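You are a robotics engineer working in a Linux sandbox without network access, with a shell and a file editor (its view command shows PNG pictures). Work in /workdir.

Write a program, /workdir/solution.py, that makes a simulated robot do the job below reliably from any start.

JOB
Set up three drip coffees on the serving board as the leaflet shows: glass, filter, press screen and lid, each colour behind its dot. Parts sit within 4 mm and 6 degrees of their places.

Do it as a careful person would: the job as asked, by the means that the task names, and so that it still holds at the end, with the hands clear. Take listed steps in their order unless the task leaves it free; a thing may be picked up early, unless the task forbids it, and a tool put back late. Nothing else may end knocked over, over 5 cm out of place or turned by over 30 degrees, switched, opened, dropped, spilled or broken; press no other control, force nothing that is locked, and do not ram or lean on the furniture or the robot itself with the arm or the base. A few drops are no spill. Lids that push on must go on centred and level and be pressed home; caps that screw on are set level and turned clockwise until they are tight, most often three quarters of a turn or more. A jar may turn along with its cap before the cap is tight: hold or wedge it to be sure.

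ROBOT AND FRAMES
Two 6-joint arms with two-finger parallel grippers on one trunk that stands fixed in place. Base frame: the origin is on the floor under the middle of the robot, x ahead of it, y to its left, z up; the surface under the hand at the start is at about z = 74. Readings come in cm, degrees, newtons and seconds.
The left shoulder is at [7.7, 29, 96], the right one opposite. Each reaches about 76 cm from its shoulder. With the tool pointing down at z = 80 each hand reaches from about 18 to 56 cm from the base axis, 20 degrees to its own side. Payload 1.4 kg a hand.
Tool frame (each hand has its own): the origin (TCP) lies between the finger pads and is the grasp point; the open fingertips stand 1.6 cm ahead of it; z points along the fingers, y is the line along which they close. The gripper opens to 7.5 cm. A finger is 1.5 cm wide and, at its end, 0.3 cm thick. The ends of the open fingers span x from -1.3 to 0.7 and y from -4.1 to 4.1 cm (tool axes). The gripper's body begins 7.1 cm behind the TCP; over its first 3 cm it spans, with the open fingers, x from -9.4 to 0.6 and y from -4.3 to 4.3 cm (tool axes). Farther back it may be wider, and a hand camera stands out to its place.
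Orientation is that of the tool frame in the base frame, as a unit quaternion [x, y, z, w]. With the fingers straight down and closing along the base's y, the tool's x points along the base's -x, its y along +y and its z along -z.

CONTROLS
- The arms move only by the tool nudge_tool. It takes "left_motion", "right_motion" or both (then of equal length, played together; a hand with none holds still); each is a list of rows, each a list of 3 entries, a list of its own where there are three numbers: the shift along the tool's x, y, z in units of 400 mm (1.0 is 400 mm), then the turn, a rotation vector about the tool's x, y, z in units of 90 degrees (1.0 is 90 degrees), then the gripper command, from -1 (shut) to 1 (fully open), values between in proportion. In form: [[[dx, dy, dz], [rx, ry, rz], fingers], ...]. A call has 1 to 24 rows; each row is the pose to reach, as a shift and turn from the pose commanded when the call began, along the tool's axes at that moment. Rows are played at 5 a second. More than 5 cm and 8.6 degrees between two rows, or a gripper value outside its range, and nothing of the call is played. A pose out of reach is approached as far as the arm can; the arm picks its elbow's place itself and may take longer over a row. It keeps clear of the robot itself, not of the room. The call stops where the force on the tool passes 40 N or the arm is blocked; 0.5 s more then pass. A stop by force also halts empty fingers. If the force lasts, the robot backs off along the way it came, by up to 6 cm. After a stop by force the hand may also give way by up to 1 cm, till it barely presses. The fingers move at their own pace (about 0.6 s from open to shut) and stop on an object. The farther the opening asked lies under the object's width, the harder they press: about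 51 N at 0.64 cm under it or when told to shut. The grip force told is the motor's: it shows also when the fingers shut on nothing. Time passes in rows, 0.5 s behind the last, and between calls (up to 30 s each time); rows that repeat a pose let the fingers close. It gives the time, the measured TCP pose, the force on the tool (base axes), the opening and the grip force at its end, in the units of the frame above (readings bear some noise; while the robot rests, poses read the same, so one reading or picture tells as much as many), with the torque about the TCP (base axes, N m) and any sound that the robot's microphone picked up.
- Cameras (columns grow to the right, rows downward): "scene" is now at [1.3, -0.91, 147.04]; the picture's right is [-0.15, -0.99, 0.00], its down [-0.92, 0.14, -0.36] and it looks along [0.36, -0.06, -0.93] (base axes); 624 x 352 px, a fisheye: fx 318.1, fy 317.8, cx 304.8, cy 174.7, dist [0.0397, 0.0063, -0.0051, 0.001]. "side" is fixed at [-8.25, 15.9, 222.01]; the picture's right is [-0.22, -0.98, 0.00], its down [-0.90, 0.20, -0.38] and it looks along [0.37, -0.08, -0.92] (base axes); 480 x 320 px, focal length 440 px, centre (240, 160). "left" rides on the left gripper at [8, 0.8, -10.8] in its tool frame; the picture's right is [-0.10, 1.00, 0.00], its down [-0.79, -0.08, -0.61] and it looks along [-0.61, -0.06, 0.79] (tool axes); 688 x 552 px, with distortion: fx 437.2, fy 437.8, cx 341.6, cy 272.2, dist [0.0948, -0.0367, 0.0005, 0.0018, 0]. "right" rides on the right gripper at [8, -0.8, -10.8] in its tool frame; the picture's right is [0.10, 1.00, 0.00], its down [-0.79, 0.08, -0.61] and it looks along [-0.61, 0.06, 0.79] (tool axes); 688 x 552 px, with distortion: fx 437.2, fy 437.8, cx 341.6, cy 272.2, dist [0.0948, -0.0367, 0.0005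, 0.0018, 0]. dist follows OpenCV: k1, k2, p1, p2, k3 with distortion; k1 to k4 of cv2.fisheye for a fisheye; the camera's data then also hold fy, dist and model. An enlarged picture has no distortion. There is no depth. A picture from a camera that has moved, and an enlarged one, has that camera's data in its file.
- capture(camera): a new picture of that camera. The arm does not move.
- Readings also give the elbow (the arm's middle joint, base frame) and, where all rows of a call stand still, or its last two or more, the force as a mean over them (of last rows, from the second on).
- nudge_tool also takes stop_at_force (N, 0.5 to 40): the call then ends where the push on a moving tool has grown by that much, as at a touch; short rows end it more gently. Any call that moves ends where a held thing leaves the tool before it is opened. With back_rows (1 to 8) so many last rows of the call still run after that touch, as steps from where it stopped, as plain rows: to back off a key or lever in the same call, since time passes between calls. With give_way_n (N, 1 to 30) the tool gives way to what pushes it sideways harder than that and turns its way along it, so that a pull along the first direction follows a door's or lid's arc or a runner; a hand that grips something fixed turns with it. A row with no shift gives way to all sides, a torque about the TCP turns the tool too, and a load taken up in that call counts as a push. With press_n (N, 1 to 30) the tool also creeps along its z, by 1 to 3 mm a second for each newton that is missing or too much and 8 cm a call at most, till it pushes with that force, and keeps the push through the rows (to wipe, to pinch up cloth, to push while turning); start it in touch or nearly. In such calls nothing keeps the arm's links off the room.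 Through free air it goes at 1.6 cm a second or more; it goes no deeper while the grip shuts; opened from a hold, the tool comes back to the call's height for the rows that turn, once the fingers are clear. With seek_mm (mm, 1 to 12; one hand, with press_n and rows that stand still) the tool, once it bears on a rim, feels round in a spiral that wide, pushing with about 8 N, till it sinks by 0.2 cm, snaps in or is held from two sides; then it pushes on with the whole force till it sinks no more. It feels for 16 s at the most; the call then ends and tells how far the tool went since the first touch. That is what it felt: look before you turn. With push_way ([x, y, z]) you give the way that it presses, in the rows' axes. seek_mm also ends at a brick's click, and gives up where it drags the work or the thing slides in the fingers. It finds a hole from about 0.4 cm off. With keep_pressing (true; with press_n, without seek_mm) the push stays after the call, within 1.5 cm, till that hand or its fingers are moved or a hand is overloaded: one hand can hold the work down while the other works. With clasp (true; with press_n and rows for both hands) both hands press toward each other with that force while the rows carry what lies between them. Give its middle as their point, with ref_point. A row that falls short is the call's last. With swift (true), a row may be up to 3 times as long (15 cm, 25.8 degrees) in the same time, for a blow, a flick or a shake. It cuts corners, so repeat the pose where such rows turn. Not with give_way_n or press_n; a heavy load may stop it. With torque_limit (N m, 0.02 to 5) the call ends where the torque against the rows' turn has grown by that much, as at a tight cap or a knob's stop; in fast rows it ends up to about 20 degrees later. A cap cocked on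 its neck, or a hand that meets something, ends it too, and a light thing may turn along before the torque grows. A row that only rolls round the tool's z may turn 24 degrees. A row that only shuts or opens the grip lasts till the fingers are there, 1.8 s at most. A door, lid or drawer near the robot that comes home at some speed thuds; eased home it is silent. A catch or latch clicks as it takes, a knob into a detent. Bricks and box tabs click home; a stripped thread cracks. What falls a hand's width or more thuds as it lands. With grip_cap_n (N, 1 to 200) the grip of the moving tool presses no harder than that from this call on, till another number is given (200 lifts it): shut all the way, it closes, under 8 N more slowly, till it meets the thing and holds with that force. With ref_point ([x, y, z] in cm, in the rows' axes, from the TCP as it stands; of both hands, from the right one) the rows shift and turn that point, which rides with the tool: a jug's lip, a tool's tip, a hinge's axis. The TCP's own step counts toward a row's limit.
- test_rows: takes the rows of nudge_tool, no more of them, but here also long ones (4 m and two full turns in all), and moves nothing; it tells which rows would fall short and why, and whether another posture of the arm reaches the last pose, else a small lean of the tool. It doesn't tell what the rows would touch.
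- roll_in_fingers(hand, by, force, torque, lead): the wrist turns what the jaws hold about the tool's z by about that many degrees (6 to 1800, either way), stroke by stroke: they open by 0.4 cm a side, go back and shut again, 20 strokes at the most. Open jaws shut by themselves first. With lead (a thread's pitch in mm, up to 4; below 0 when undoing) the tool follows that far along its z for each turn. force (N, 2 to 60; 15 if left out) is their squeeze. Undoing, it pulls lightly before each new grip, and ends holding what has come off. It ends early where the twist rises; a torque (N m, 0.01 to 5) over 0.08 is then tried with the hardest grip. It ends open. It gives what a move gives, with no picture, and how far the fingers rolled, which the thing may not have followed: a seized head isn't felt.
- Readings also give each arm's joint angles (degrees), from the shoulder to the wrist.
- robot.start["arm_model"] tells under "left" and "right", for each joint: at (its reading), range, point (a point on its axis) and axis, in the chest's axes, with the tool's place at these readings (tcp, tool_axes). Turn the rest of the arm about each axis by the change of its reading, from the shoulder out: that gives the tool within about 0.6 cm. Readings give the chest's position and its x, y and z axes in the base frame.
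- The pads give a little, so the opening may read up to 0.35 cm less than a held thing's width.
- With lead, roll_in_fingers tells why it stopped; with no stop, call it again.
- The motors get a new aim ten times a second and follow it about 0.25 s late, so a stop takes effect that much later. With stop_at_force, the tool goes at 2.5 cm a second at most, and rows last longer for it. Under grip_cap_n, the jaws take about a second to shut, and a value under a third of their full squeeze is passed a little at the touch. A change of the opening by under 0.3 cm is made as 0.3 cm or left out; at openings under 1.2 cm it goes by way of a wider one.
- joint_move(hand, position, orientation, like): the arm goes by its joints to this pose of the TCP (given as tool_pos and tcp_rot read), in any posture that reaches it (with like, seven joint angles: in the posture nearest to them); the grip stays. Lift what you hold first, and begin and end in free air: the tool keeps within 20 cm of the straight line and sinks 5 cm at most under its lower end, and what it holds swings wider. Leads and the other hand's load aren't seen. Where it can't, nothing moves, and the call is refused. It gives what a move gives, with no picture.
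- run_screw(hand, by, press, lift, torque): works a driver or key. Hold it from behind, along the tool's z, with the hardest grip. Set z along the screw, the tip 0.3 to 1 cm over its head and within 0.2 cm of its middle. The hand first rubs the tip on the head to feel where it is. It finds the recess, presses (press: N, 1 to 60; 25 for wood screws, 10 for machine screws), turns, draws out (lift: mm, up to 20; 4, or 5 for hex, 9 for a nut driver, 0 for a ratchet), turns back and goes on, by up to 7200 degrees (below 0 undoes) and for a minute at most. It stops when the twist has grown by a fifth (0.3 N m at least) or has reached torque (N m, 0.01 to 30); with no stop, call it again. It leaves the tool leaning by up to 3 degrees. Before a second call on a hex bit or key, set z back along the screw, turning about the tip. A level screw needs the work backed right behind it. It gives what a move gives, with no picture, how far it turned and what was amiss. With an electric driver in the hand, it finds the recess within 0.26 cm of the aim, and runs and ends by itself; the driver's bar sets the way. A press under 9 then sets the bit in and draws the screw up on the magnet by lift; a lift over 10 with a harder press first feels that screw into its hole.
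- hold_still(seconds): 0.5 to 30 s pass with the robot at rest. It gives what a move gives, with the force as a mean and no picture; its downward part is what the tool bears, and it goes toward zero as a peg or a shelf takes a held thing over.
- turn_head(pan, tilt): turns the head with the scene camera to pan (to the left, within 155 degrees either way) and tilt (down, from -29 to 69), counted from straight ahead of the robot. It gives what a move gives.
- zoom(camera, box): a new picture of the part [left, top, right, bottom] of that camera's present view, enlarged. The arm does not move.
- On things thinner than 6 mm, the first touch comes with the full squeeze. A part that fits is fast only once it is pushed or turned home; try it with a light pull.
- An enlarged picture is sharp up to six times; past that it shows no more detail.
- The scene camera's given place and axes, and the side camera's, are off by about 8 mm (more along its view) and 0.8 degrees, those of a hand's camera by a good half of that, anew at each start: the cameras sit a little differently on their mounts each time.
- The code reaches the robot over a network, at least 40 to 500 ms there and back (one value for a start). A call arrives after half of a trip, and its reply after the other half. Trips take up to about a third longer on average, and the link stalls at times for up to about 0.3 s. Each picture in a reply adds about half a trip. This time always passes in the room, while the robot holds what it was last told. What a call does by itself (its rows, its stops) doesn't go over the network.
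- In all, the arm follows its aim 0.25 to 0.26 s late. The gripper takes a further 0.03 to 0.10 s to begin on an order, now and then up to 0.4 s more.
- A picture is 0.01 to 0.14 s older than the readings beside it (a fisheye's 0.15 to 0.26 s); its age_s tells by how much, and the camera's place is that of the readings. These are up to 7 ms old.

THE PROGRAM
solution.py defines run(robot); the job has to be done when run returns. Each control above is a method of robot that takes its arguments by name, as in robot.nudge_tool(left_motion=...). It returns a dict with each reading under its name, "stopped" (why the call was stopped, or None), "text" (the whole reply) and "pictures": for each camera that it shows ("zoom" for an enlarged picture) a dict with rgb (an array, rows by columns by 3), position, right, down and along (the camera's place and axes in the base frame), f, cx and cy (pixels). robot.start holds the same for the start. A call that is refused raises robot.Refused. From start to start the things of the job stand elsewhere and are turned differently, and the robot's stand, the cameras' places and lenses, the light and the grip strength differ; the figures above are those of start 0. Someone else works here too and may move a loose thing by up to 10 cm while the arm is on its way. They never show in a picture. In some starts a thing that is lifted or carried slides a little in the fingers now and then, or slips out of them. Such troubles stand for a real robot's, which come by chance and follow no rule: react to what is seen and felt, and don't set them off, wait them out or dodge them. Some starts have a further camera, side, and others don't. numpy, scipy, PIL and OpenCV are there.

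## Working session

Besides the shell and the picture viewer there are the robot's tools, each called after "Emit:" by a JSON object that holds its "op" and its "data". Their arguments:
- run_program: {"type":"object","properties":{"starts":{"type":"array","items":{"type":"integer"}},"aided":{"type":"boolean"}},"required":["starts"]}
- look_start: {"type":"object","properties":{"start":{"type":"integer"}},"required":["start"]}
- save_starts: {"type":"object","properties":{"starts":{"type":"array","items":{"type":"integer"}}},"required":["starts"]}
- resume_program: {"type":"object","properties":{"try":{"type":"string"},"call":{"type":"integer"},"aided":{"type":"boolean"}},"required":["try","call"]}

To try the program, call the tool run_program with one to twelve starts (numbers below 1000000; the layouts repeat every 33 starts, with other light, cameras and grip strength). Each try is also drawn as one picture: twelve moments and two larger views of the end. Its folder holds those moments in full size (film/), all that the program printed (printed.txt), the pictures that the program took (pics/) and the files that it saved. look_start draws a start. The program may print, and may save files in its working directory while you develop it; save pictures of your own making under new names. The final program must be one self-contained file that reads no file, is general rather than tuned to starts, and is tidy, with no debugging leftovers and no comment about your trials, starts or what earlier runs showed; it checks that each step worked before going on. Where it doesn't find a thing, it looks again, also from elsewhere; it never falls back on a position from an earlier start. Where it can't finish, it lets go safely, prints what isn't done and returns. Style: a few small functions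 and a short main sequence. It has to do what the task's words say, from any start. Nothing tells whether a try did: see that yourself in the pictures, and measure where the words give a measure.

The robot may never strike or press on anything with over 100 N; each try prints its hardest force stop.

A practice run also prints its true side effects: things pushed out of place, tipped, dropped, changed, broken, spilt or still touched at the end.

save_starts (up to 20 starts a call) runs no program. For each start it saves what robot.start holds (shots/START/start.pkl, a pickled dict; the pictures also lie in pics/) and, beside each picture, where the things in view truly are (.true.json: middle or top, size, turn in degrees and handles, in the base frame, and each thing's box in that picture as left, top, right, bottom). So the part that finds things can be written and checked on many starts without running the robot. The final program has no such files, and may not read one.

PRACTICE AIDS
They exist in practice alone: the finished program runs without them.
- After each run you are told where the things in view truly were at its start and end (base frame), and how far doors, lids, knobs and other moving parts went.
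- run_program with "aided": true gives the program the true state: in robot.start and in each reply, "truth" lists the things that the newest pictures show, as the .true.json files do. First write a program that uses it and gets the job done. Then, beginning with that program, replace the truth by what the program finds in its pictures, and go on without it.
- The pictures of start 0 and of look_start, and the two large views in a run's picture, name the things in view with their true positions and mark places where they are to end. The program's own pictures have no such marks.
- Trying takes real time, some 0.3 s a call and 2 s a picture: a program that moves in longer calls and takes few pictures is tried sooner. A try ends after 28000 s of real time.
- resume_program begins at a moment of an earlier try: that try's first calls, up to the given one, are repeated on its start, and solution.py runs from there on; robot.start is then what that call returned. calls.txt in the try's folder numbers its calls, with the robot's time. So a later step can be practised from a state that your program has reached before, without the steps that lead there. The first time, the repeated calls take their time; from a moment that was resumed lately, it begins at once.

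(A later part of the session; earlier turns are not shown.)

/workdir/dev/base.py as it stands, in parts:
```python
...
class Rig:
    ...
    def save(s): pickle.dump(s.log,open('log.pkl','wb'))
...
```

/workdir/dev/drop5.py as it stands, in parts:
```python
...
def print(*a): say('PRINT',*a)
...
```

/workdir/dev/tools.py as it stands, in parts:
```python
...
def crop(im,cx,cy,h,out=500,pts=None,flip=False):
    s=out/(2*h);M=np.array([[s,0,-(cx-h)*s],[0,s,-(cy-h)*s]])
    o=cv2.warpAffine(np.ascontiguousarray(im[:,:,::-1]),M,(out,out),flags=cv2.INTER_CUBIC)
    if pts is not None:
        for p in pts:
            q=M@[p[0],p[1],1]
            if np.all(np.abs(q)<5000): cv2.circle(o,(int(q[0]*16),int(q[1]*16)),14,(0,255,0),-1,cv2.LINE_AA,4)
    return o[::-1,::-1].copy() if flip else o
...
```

```bash
cd /workdir && python3 - <<'E'
import ast,re,collections
src=open('solution.py').read()
t=ast.parse(src)
defs=[]
for n in t.body:
    if isinstance(n,(ast.FunctionDef,ast.ClassDef)):
        defs.append(n.name)
        if isinstance(n,ast.ClassDef):
            for m in n.body:
                if isinstance(m,ast.FunctionDef): defs.append(m.name)
    elif isinstance(n,ast.Assign):
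        for tg in n.targets:
            for x in ast.walk(tg):
                if isinstance(x,ast.Name): defs.append(x.id)
    elif isinstance(n,(ast.Import,ast.ImportFrom)):
        for a in n.names: defs.append(a.asname or a.name)
for d in defs:
    c=len(re.findall(r'\b'+re.escape(d)+r'\b',src))
    if c<2: print('unused',d)
print(re.findall(r'open\(|truth|pickle|imwrite|start \d+|debug|trial',src))
E
grep -n '#' solution.py | head -100
```

```text
unused run
[]
23:# ---------------------------------------------------------------- shapes
30:# hull: (radius, height) from the foot up.
31:# rings: (radius, height, side, half); side 1 is darker inside, -1 darker outside, 0 either;
32:#        half 1 shows only toward the viewer, -1 only against the background, 0 all round.
33:# walls: (radius, height, radius, height, side) of the stretches whose silhouette shows.
34:# leans, propped: the leans at which it comes to rest when fallen, and against something.
69:# Silhouette of one finger in the tool frame, y counted outward from its pad.
235:# ---------------------------------------------------------------- matching outlines to pictures
237:# share of the outline that lies on edges; merit is that less a toll for an unlikely motion
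473:# ---------------------------------------------------------------- finding things on the table
678:# ---------------------------------------------------------------- an arm with its camera
838:# ---------------------------------------------------------------- planning
840:# Heights of the grasp over the part's foot, the gap read there, the openings with and without room to spare,
841:# the foot's height over the foot of what bears the part, and how far the part dips into that.
847:# For a fallen part: the height of the grasp, the gap read there, and a lean from which it drops onto its foot.
987:# ---------------------------------------------------------------- taking and placing
1173:# ---------------------------------------------------------------- the job
```

View /workdir/runs/062_start158/film.png

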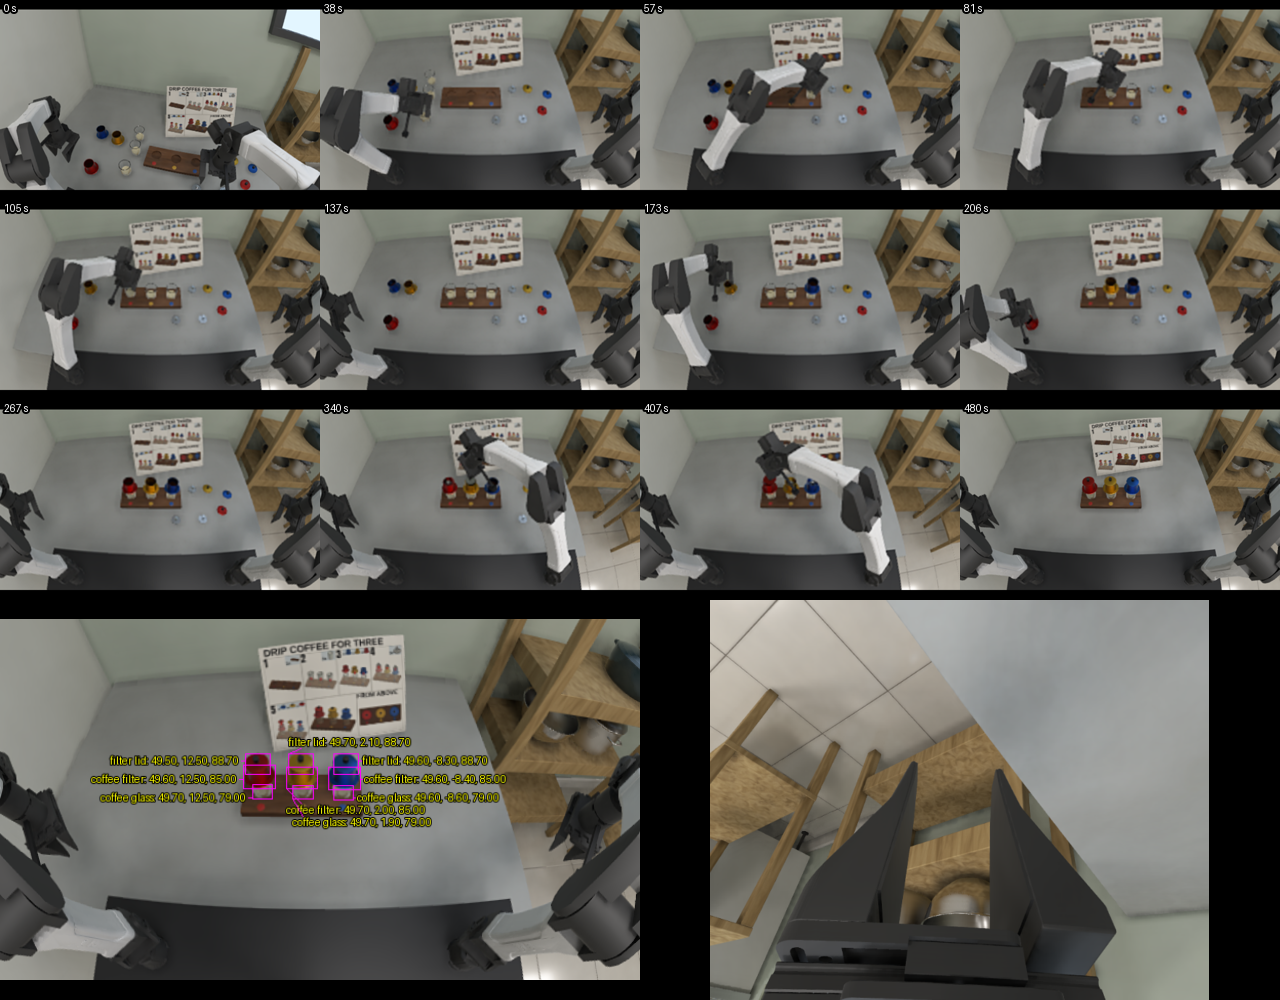

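```bash
cd /workdir && for s in 157 158 159 164; do echo "== $s"; cat runs/062_start$s/printed.txt; done; ls runs/062_start158/film; for s in 154 155 156 160 161 162 163 165; do echo "== $s"; cat runs/062_start$s/printed.txt; done
```

```text
== 157
Looking again: the screen is not where it was.
== 158
Looking again: the left arm did not get there (stopped in row 7 (left hand): the held thing left the tool; the commanded pose is now the measured one).
== 159
Looking again: the lid is not where it was.
== 164
Looking again: the lid is not where it was.
00_0s.png
01_38s.png
02_57s.png
03_81s.png
04_105s.png
05_137s.png
06_173s.png
07_206s.png
08_267s.png
09_340s.png
10_407s.png
11_480s.png
== 154
== 155
== 156
== 160
== 161
== 162
== 163
== 165
```

View /workdir/start0/pics/000_scene.png

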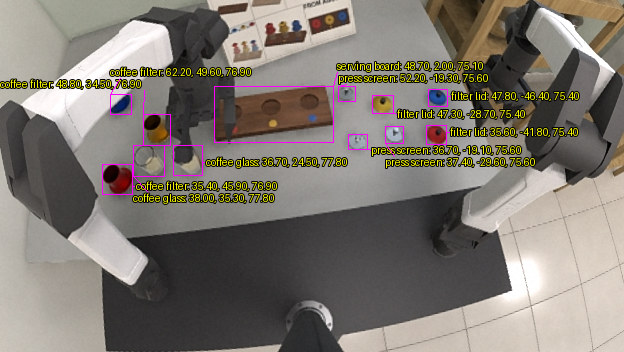

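```bash
cd /workdir && python3 - <<'E'
from PIL import Image, ImageDraw
import glob
ims=[]
for s in range(154,166):
    f=sorted(glob.glob(f'runs/062_start{s}/film/*.png'))[-1]
    im=Image.open(f).convert('RGB')
    w,h=im.size
    c=im.crop((int(w*.3),int(h*.22),int(w*.7),int(h*.68))).resize((500,324),Image.LANCZOS)
    ImageDraw.Draw(c).text((4,4),str(s),fill=(255,255,0))
    ims.append(c)
M=Image.new('RGB',(1500,324*4))
for i,c in enumerate(ims): M.paste(c,((i%3)*500,(i//3)*324))
M.save('tmp/ends_062.png'); print(w,h)
E
grep -n -i "left the tool" -B6 -A6 runs/062_start158/calls.txt | cut -c1-220 | head -40; sed -n 1,5p runs/062_start158/calls.txt | cut -c1-200
```

```text
640 400
1 4.0 s nudge_tool
2 5.6 s nudge_tool
3 5.7 s capture
4 7.5 s nudge_tool
5 7.6 s capture
```

View /workdir/tmp/ends_062.png

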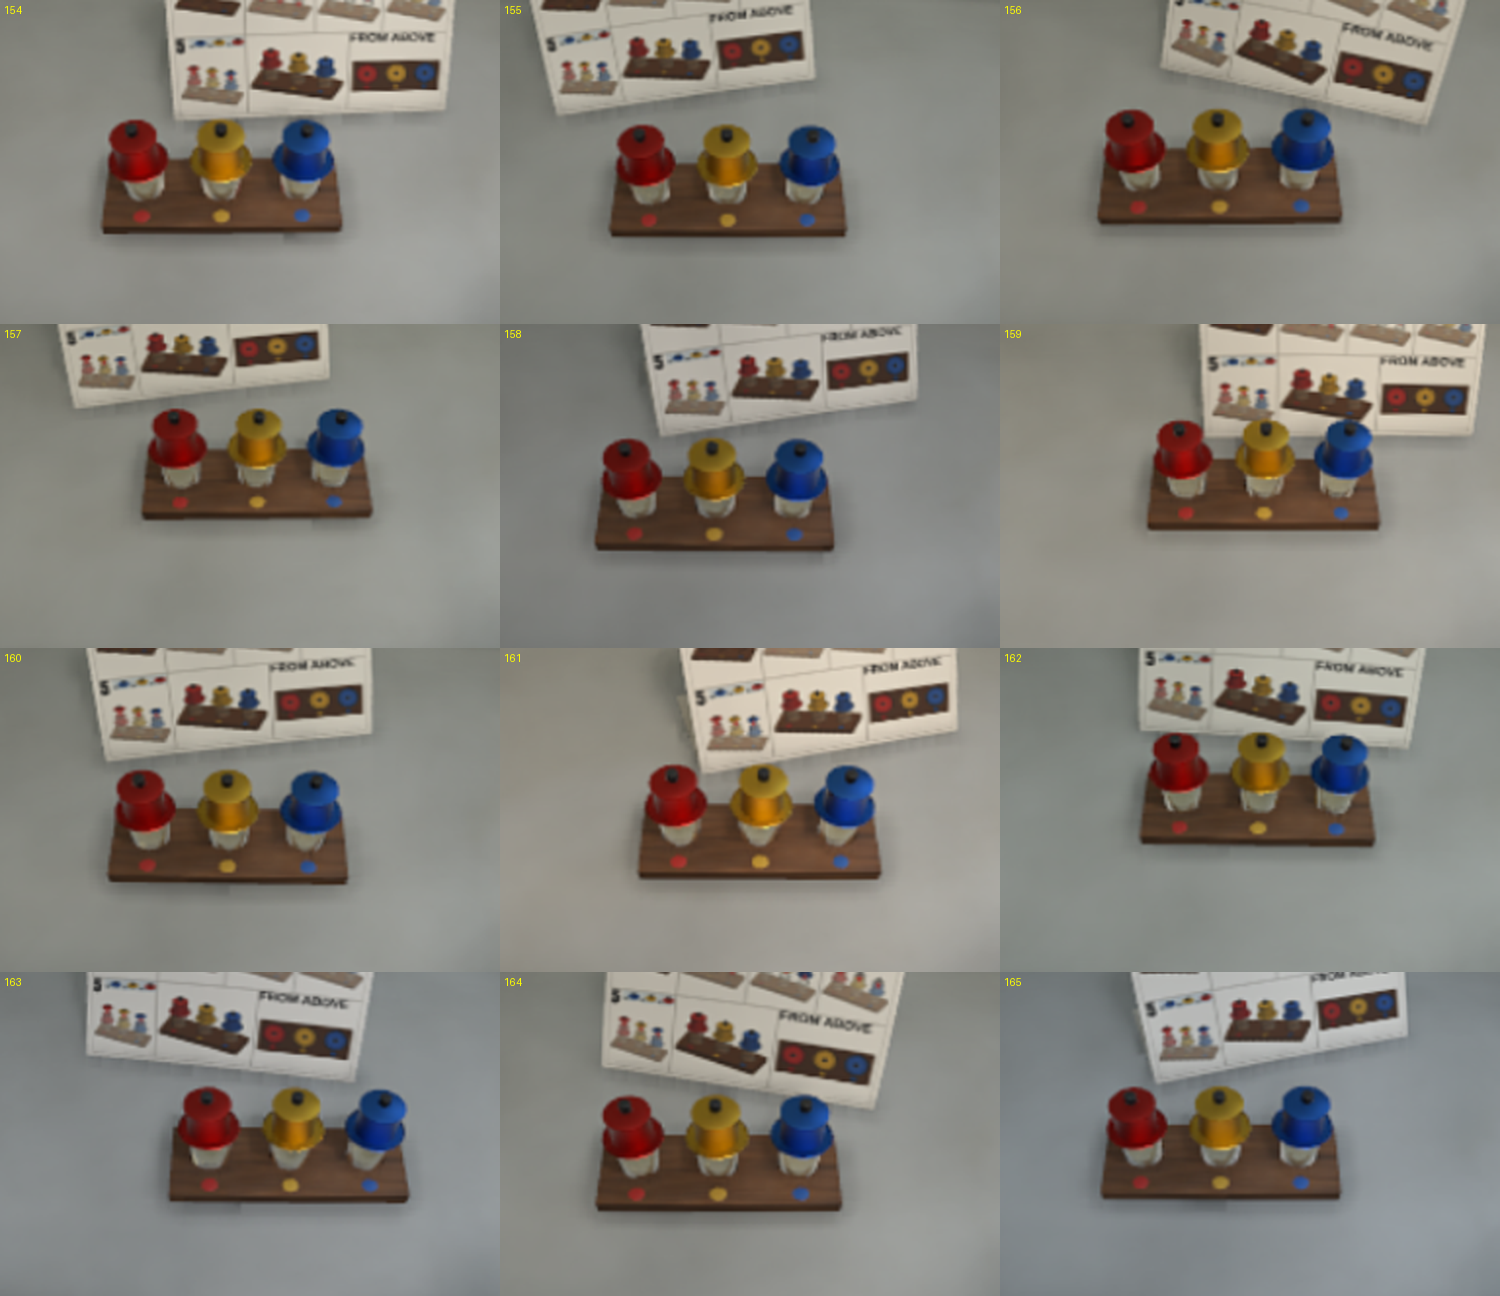

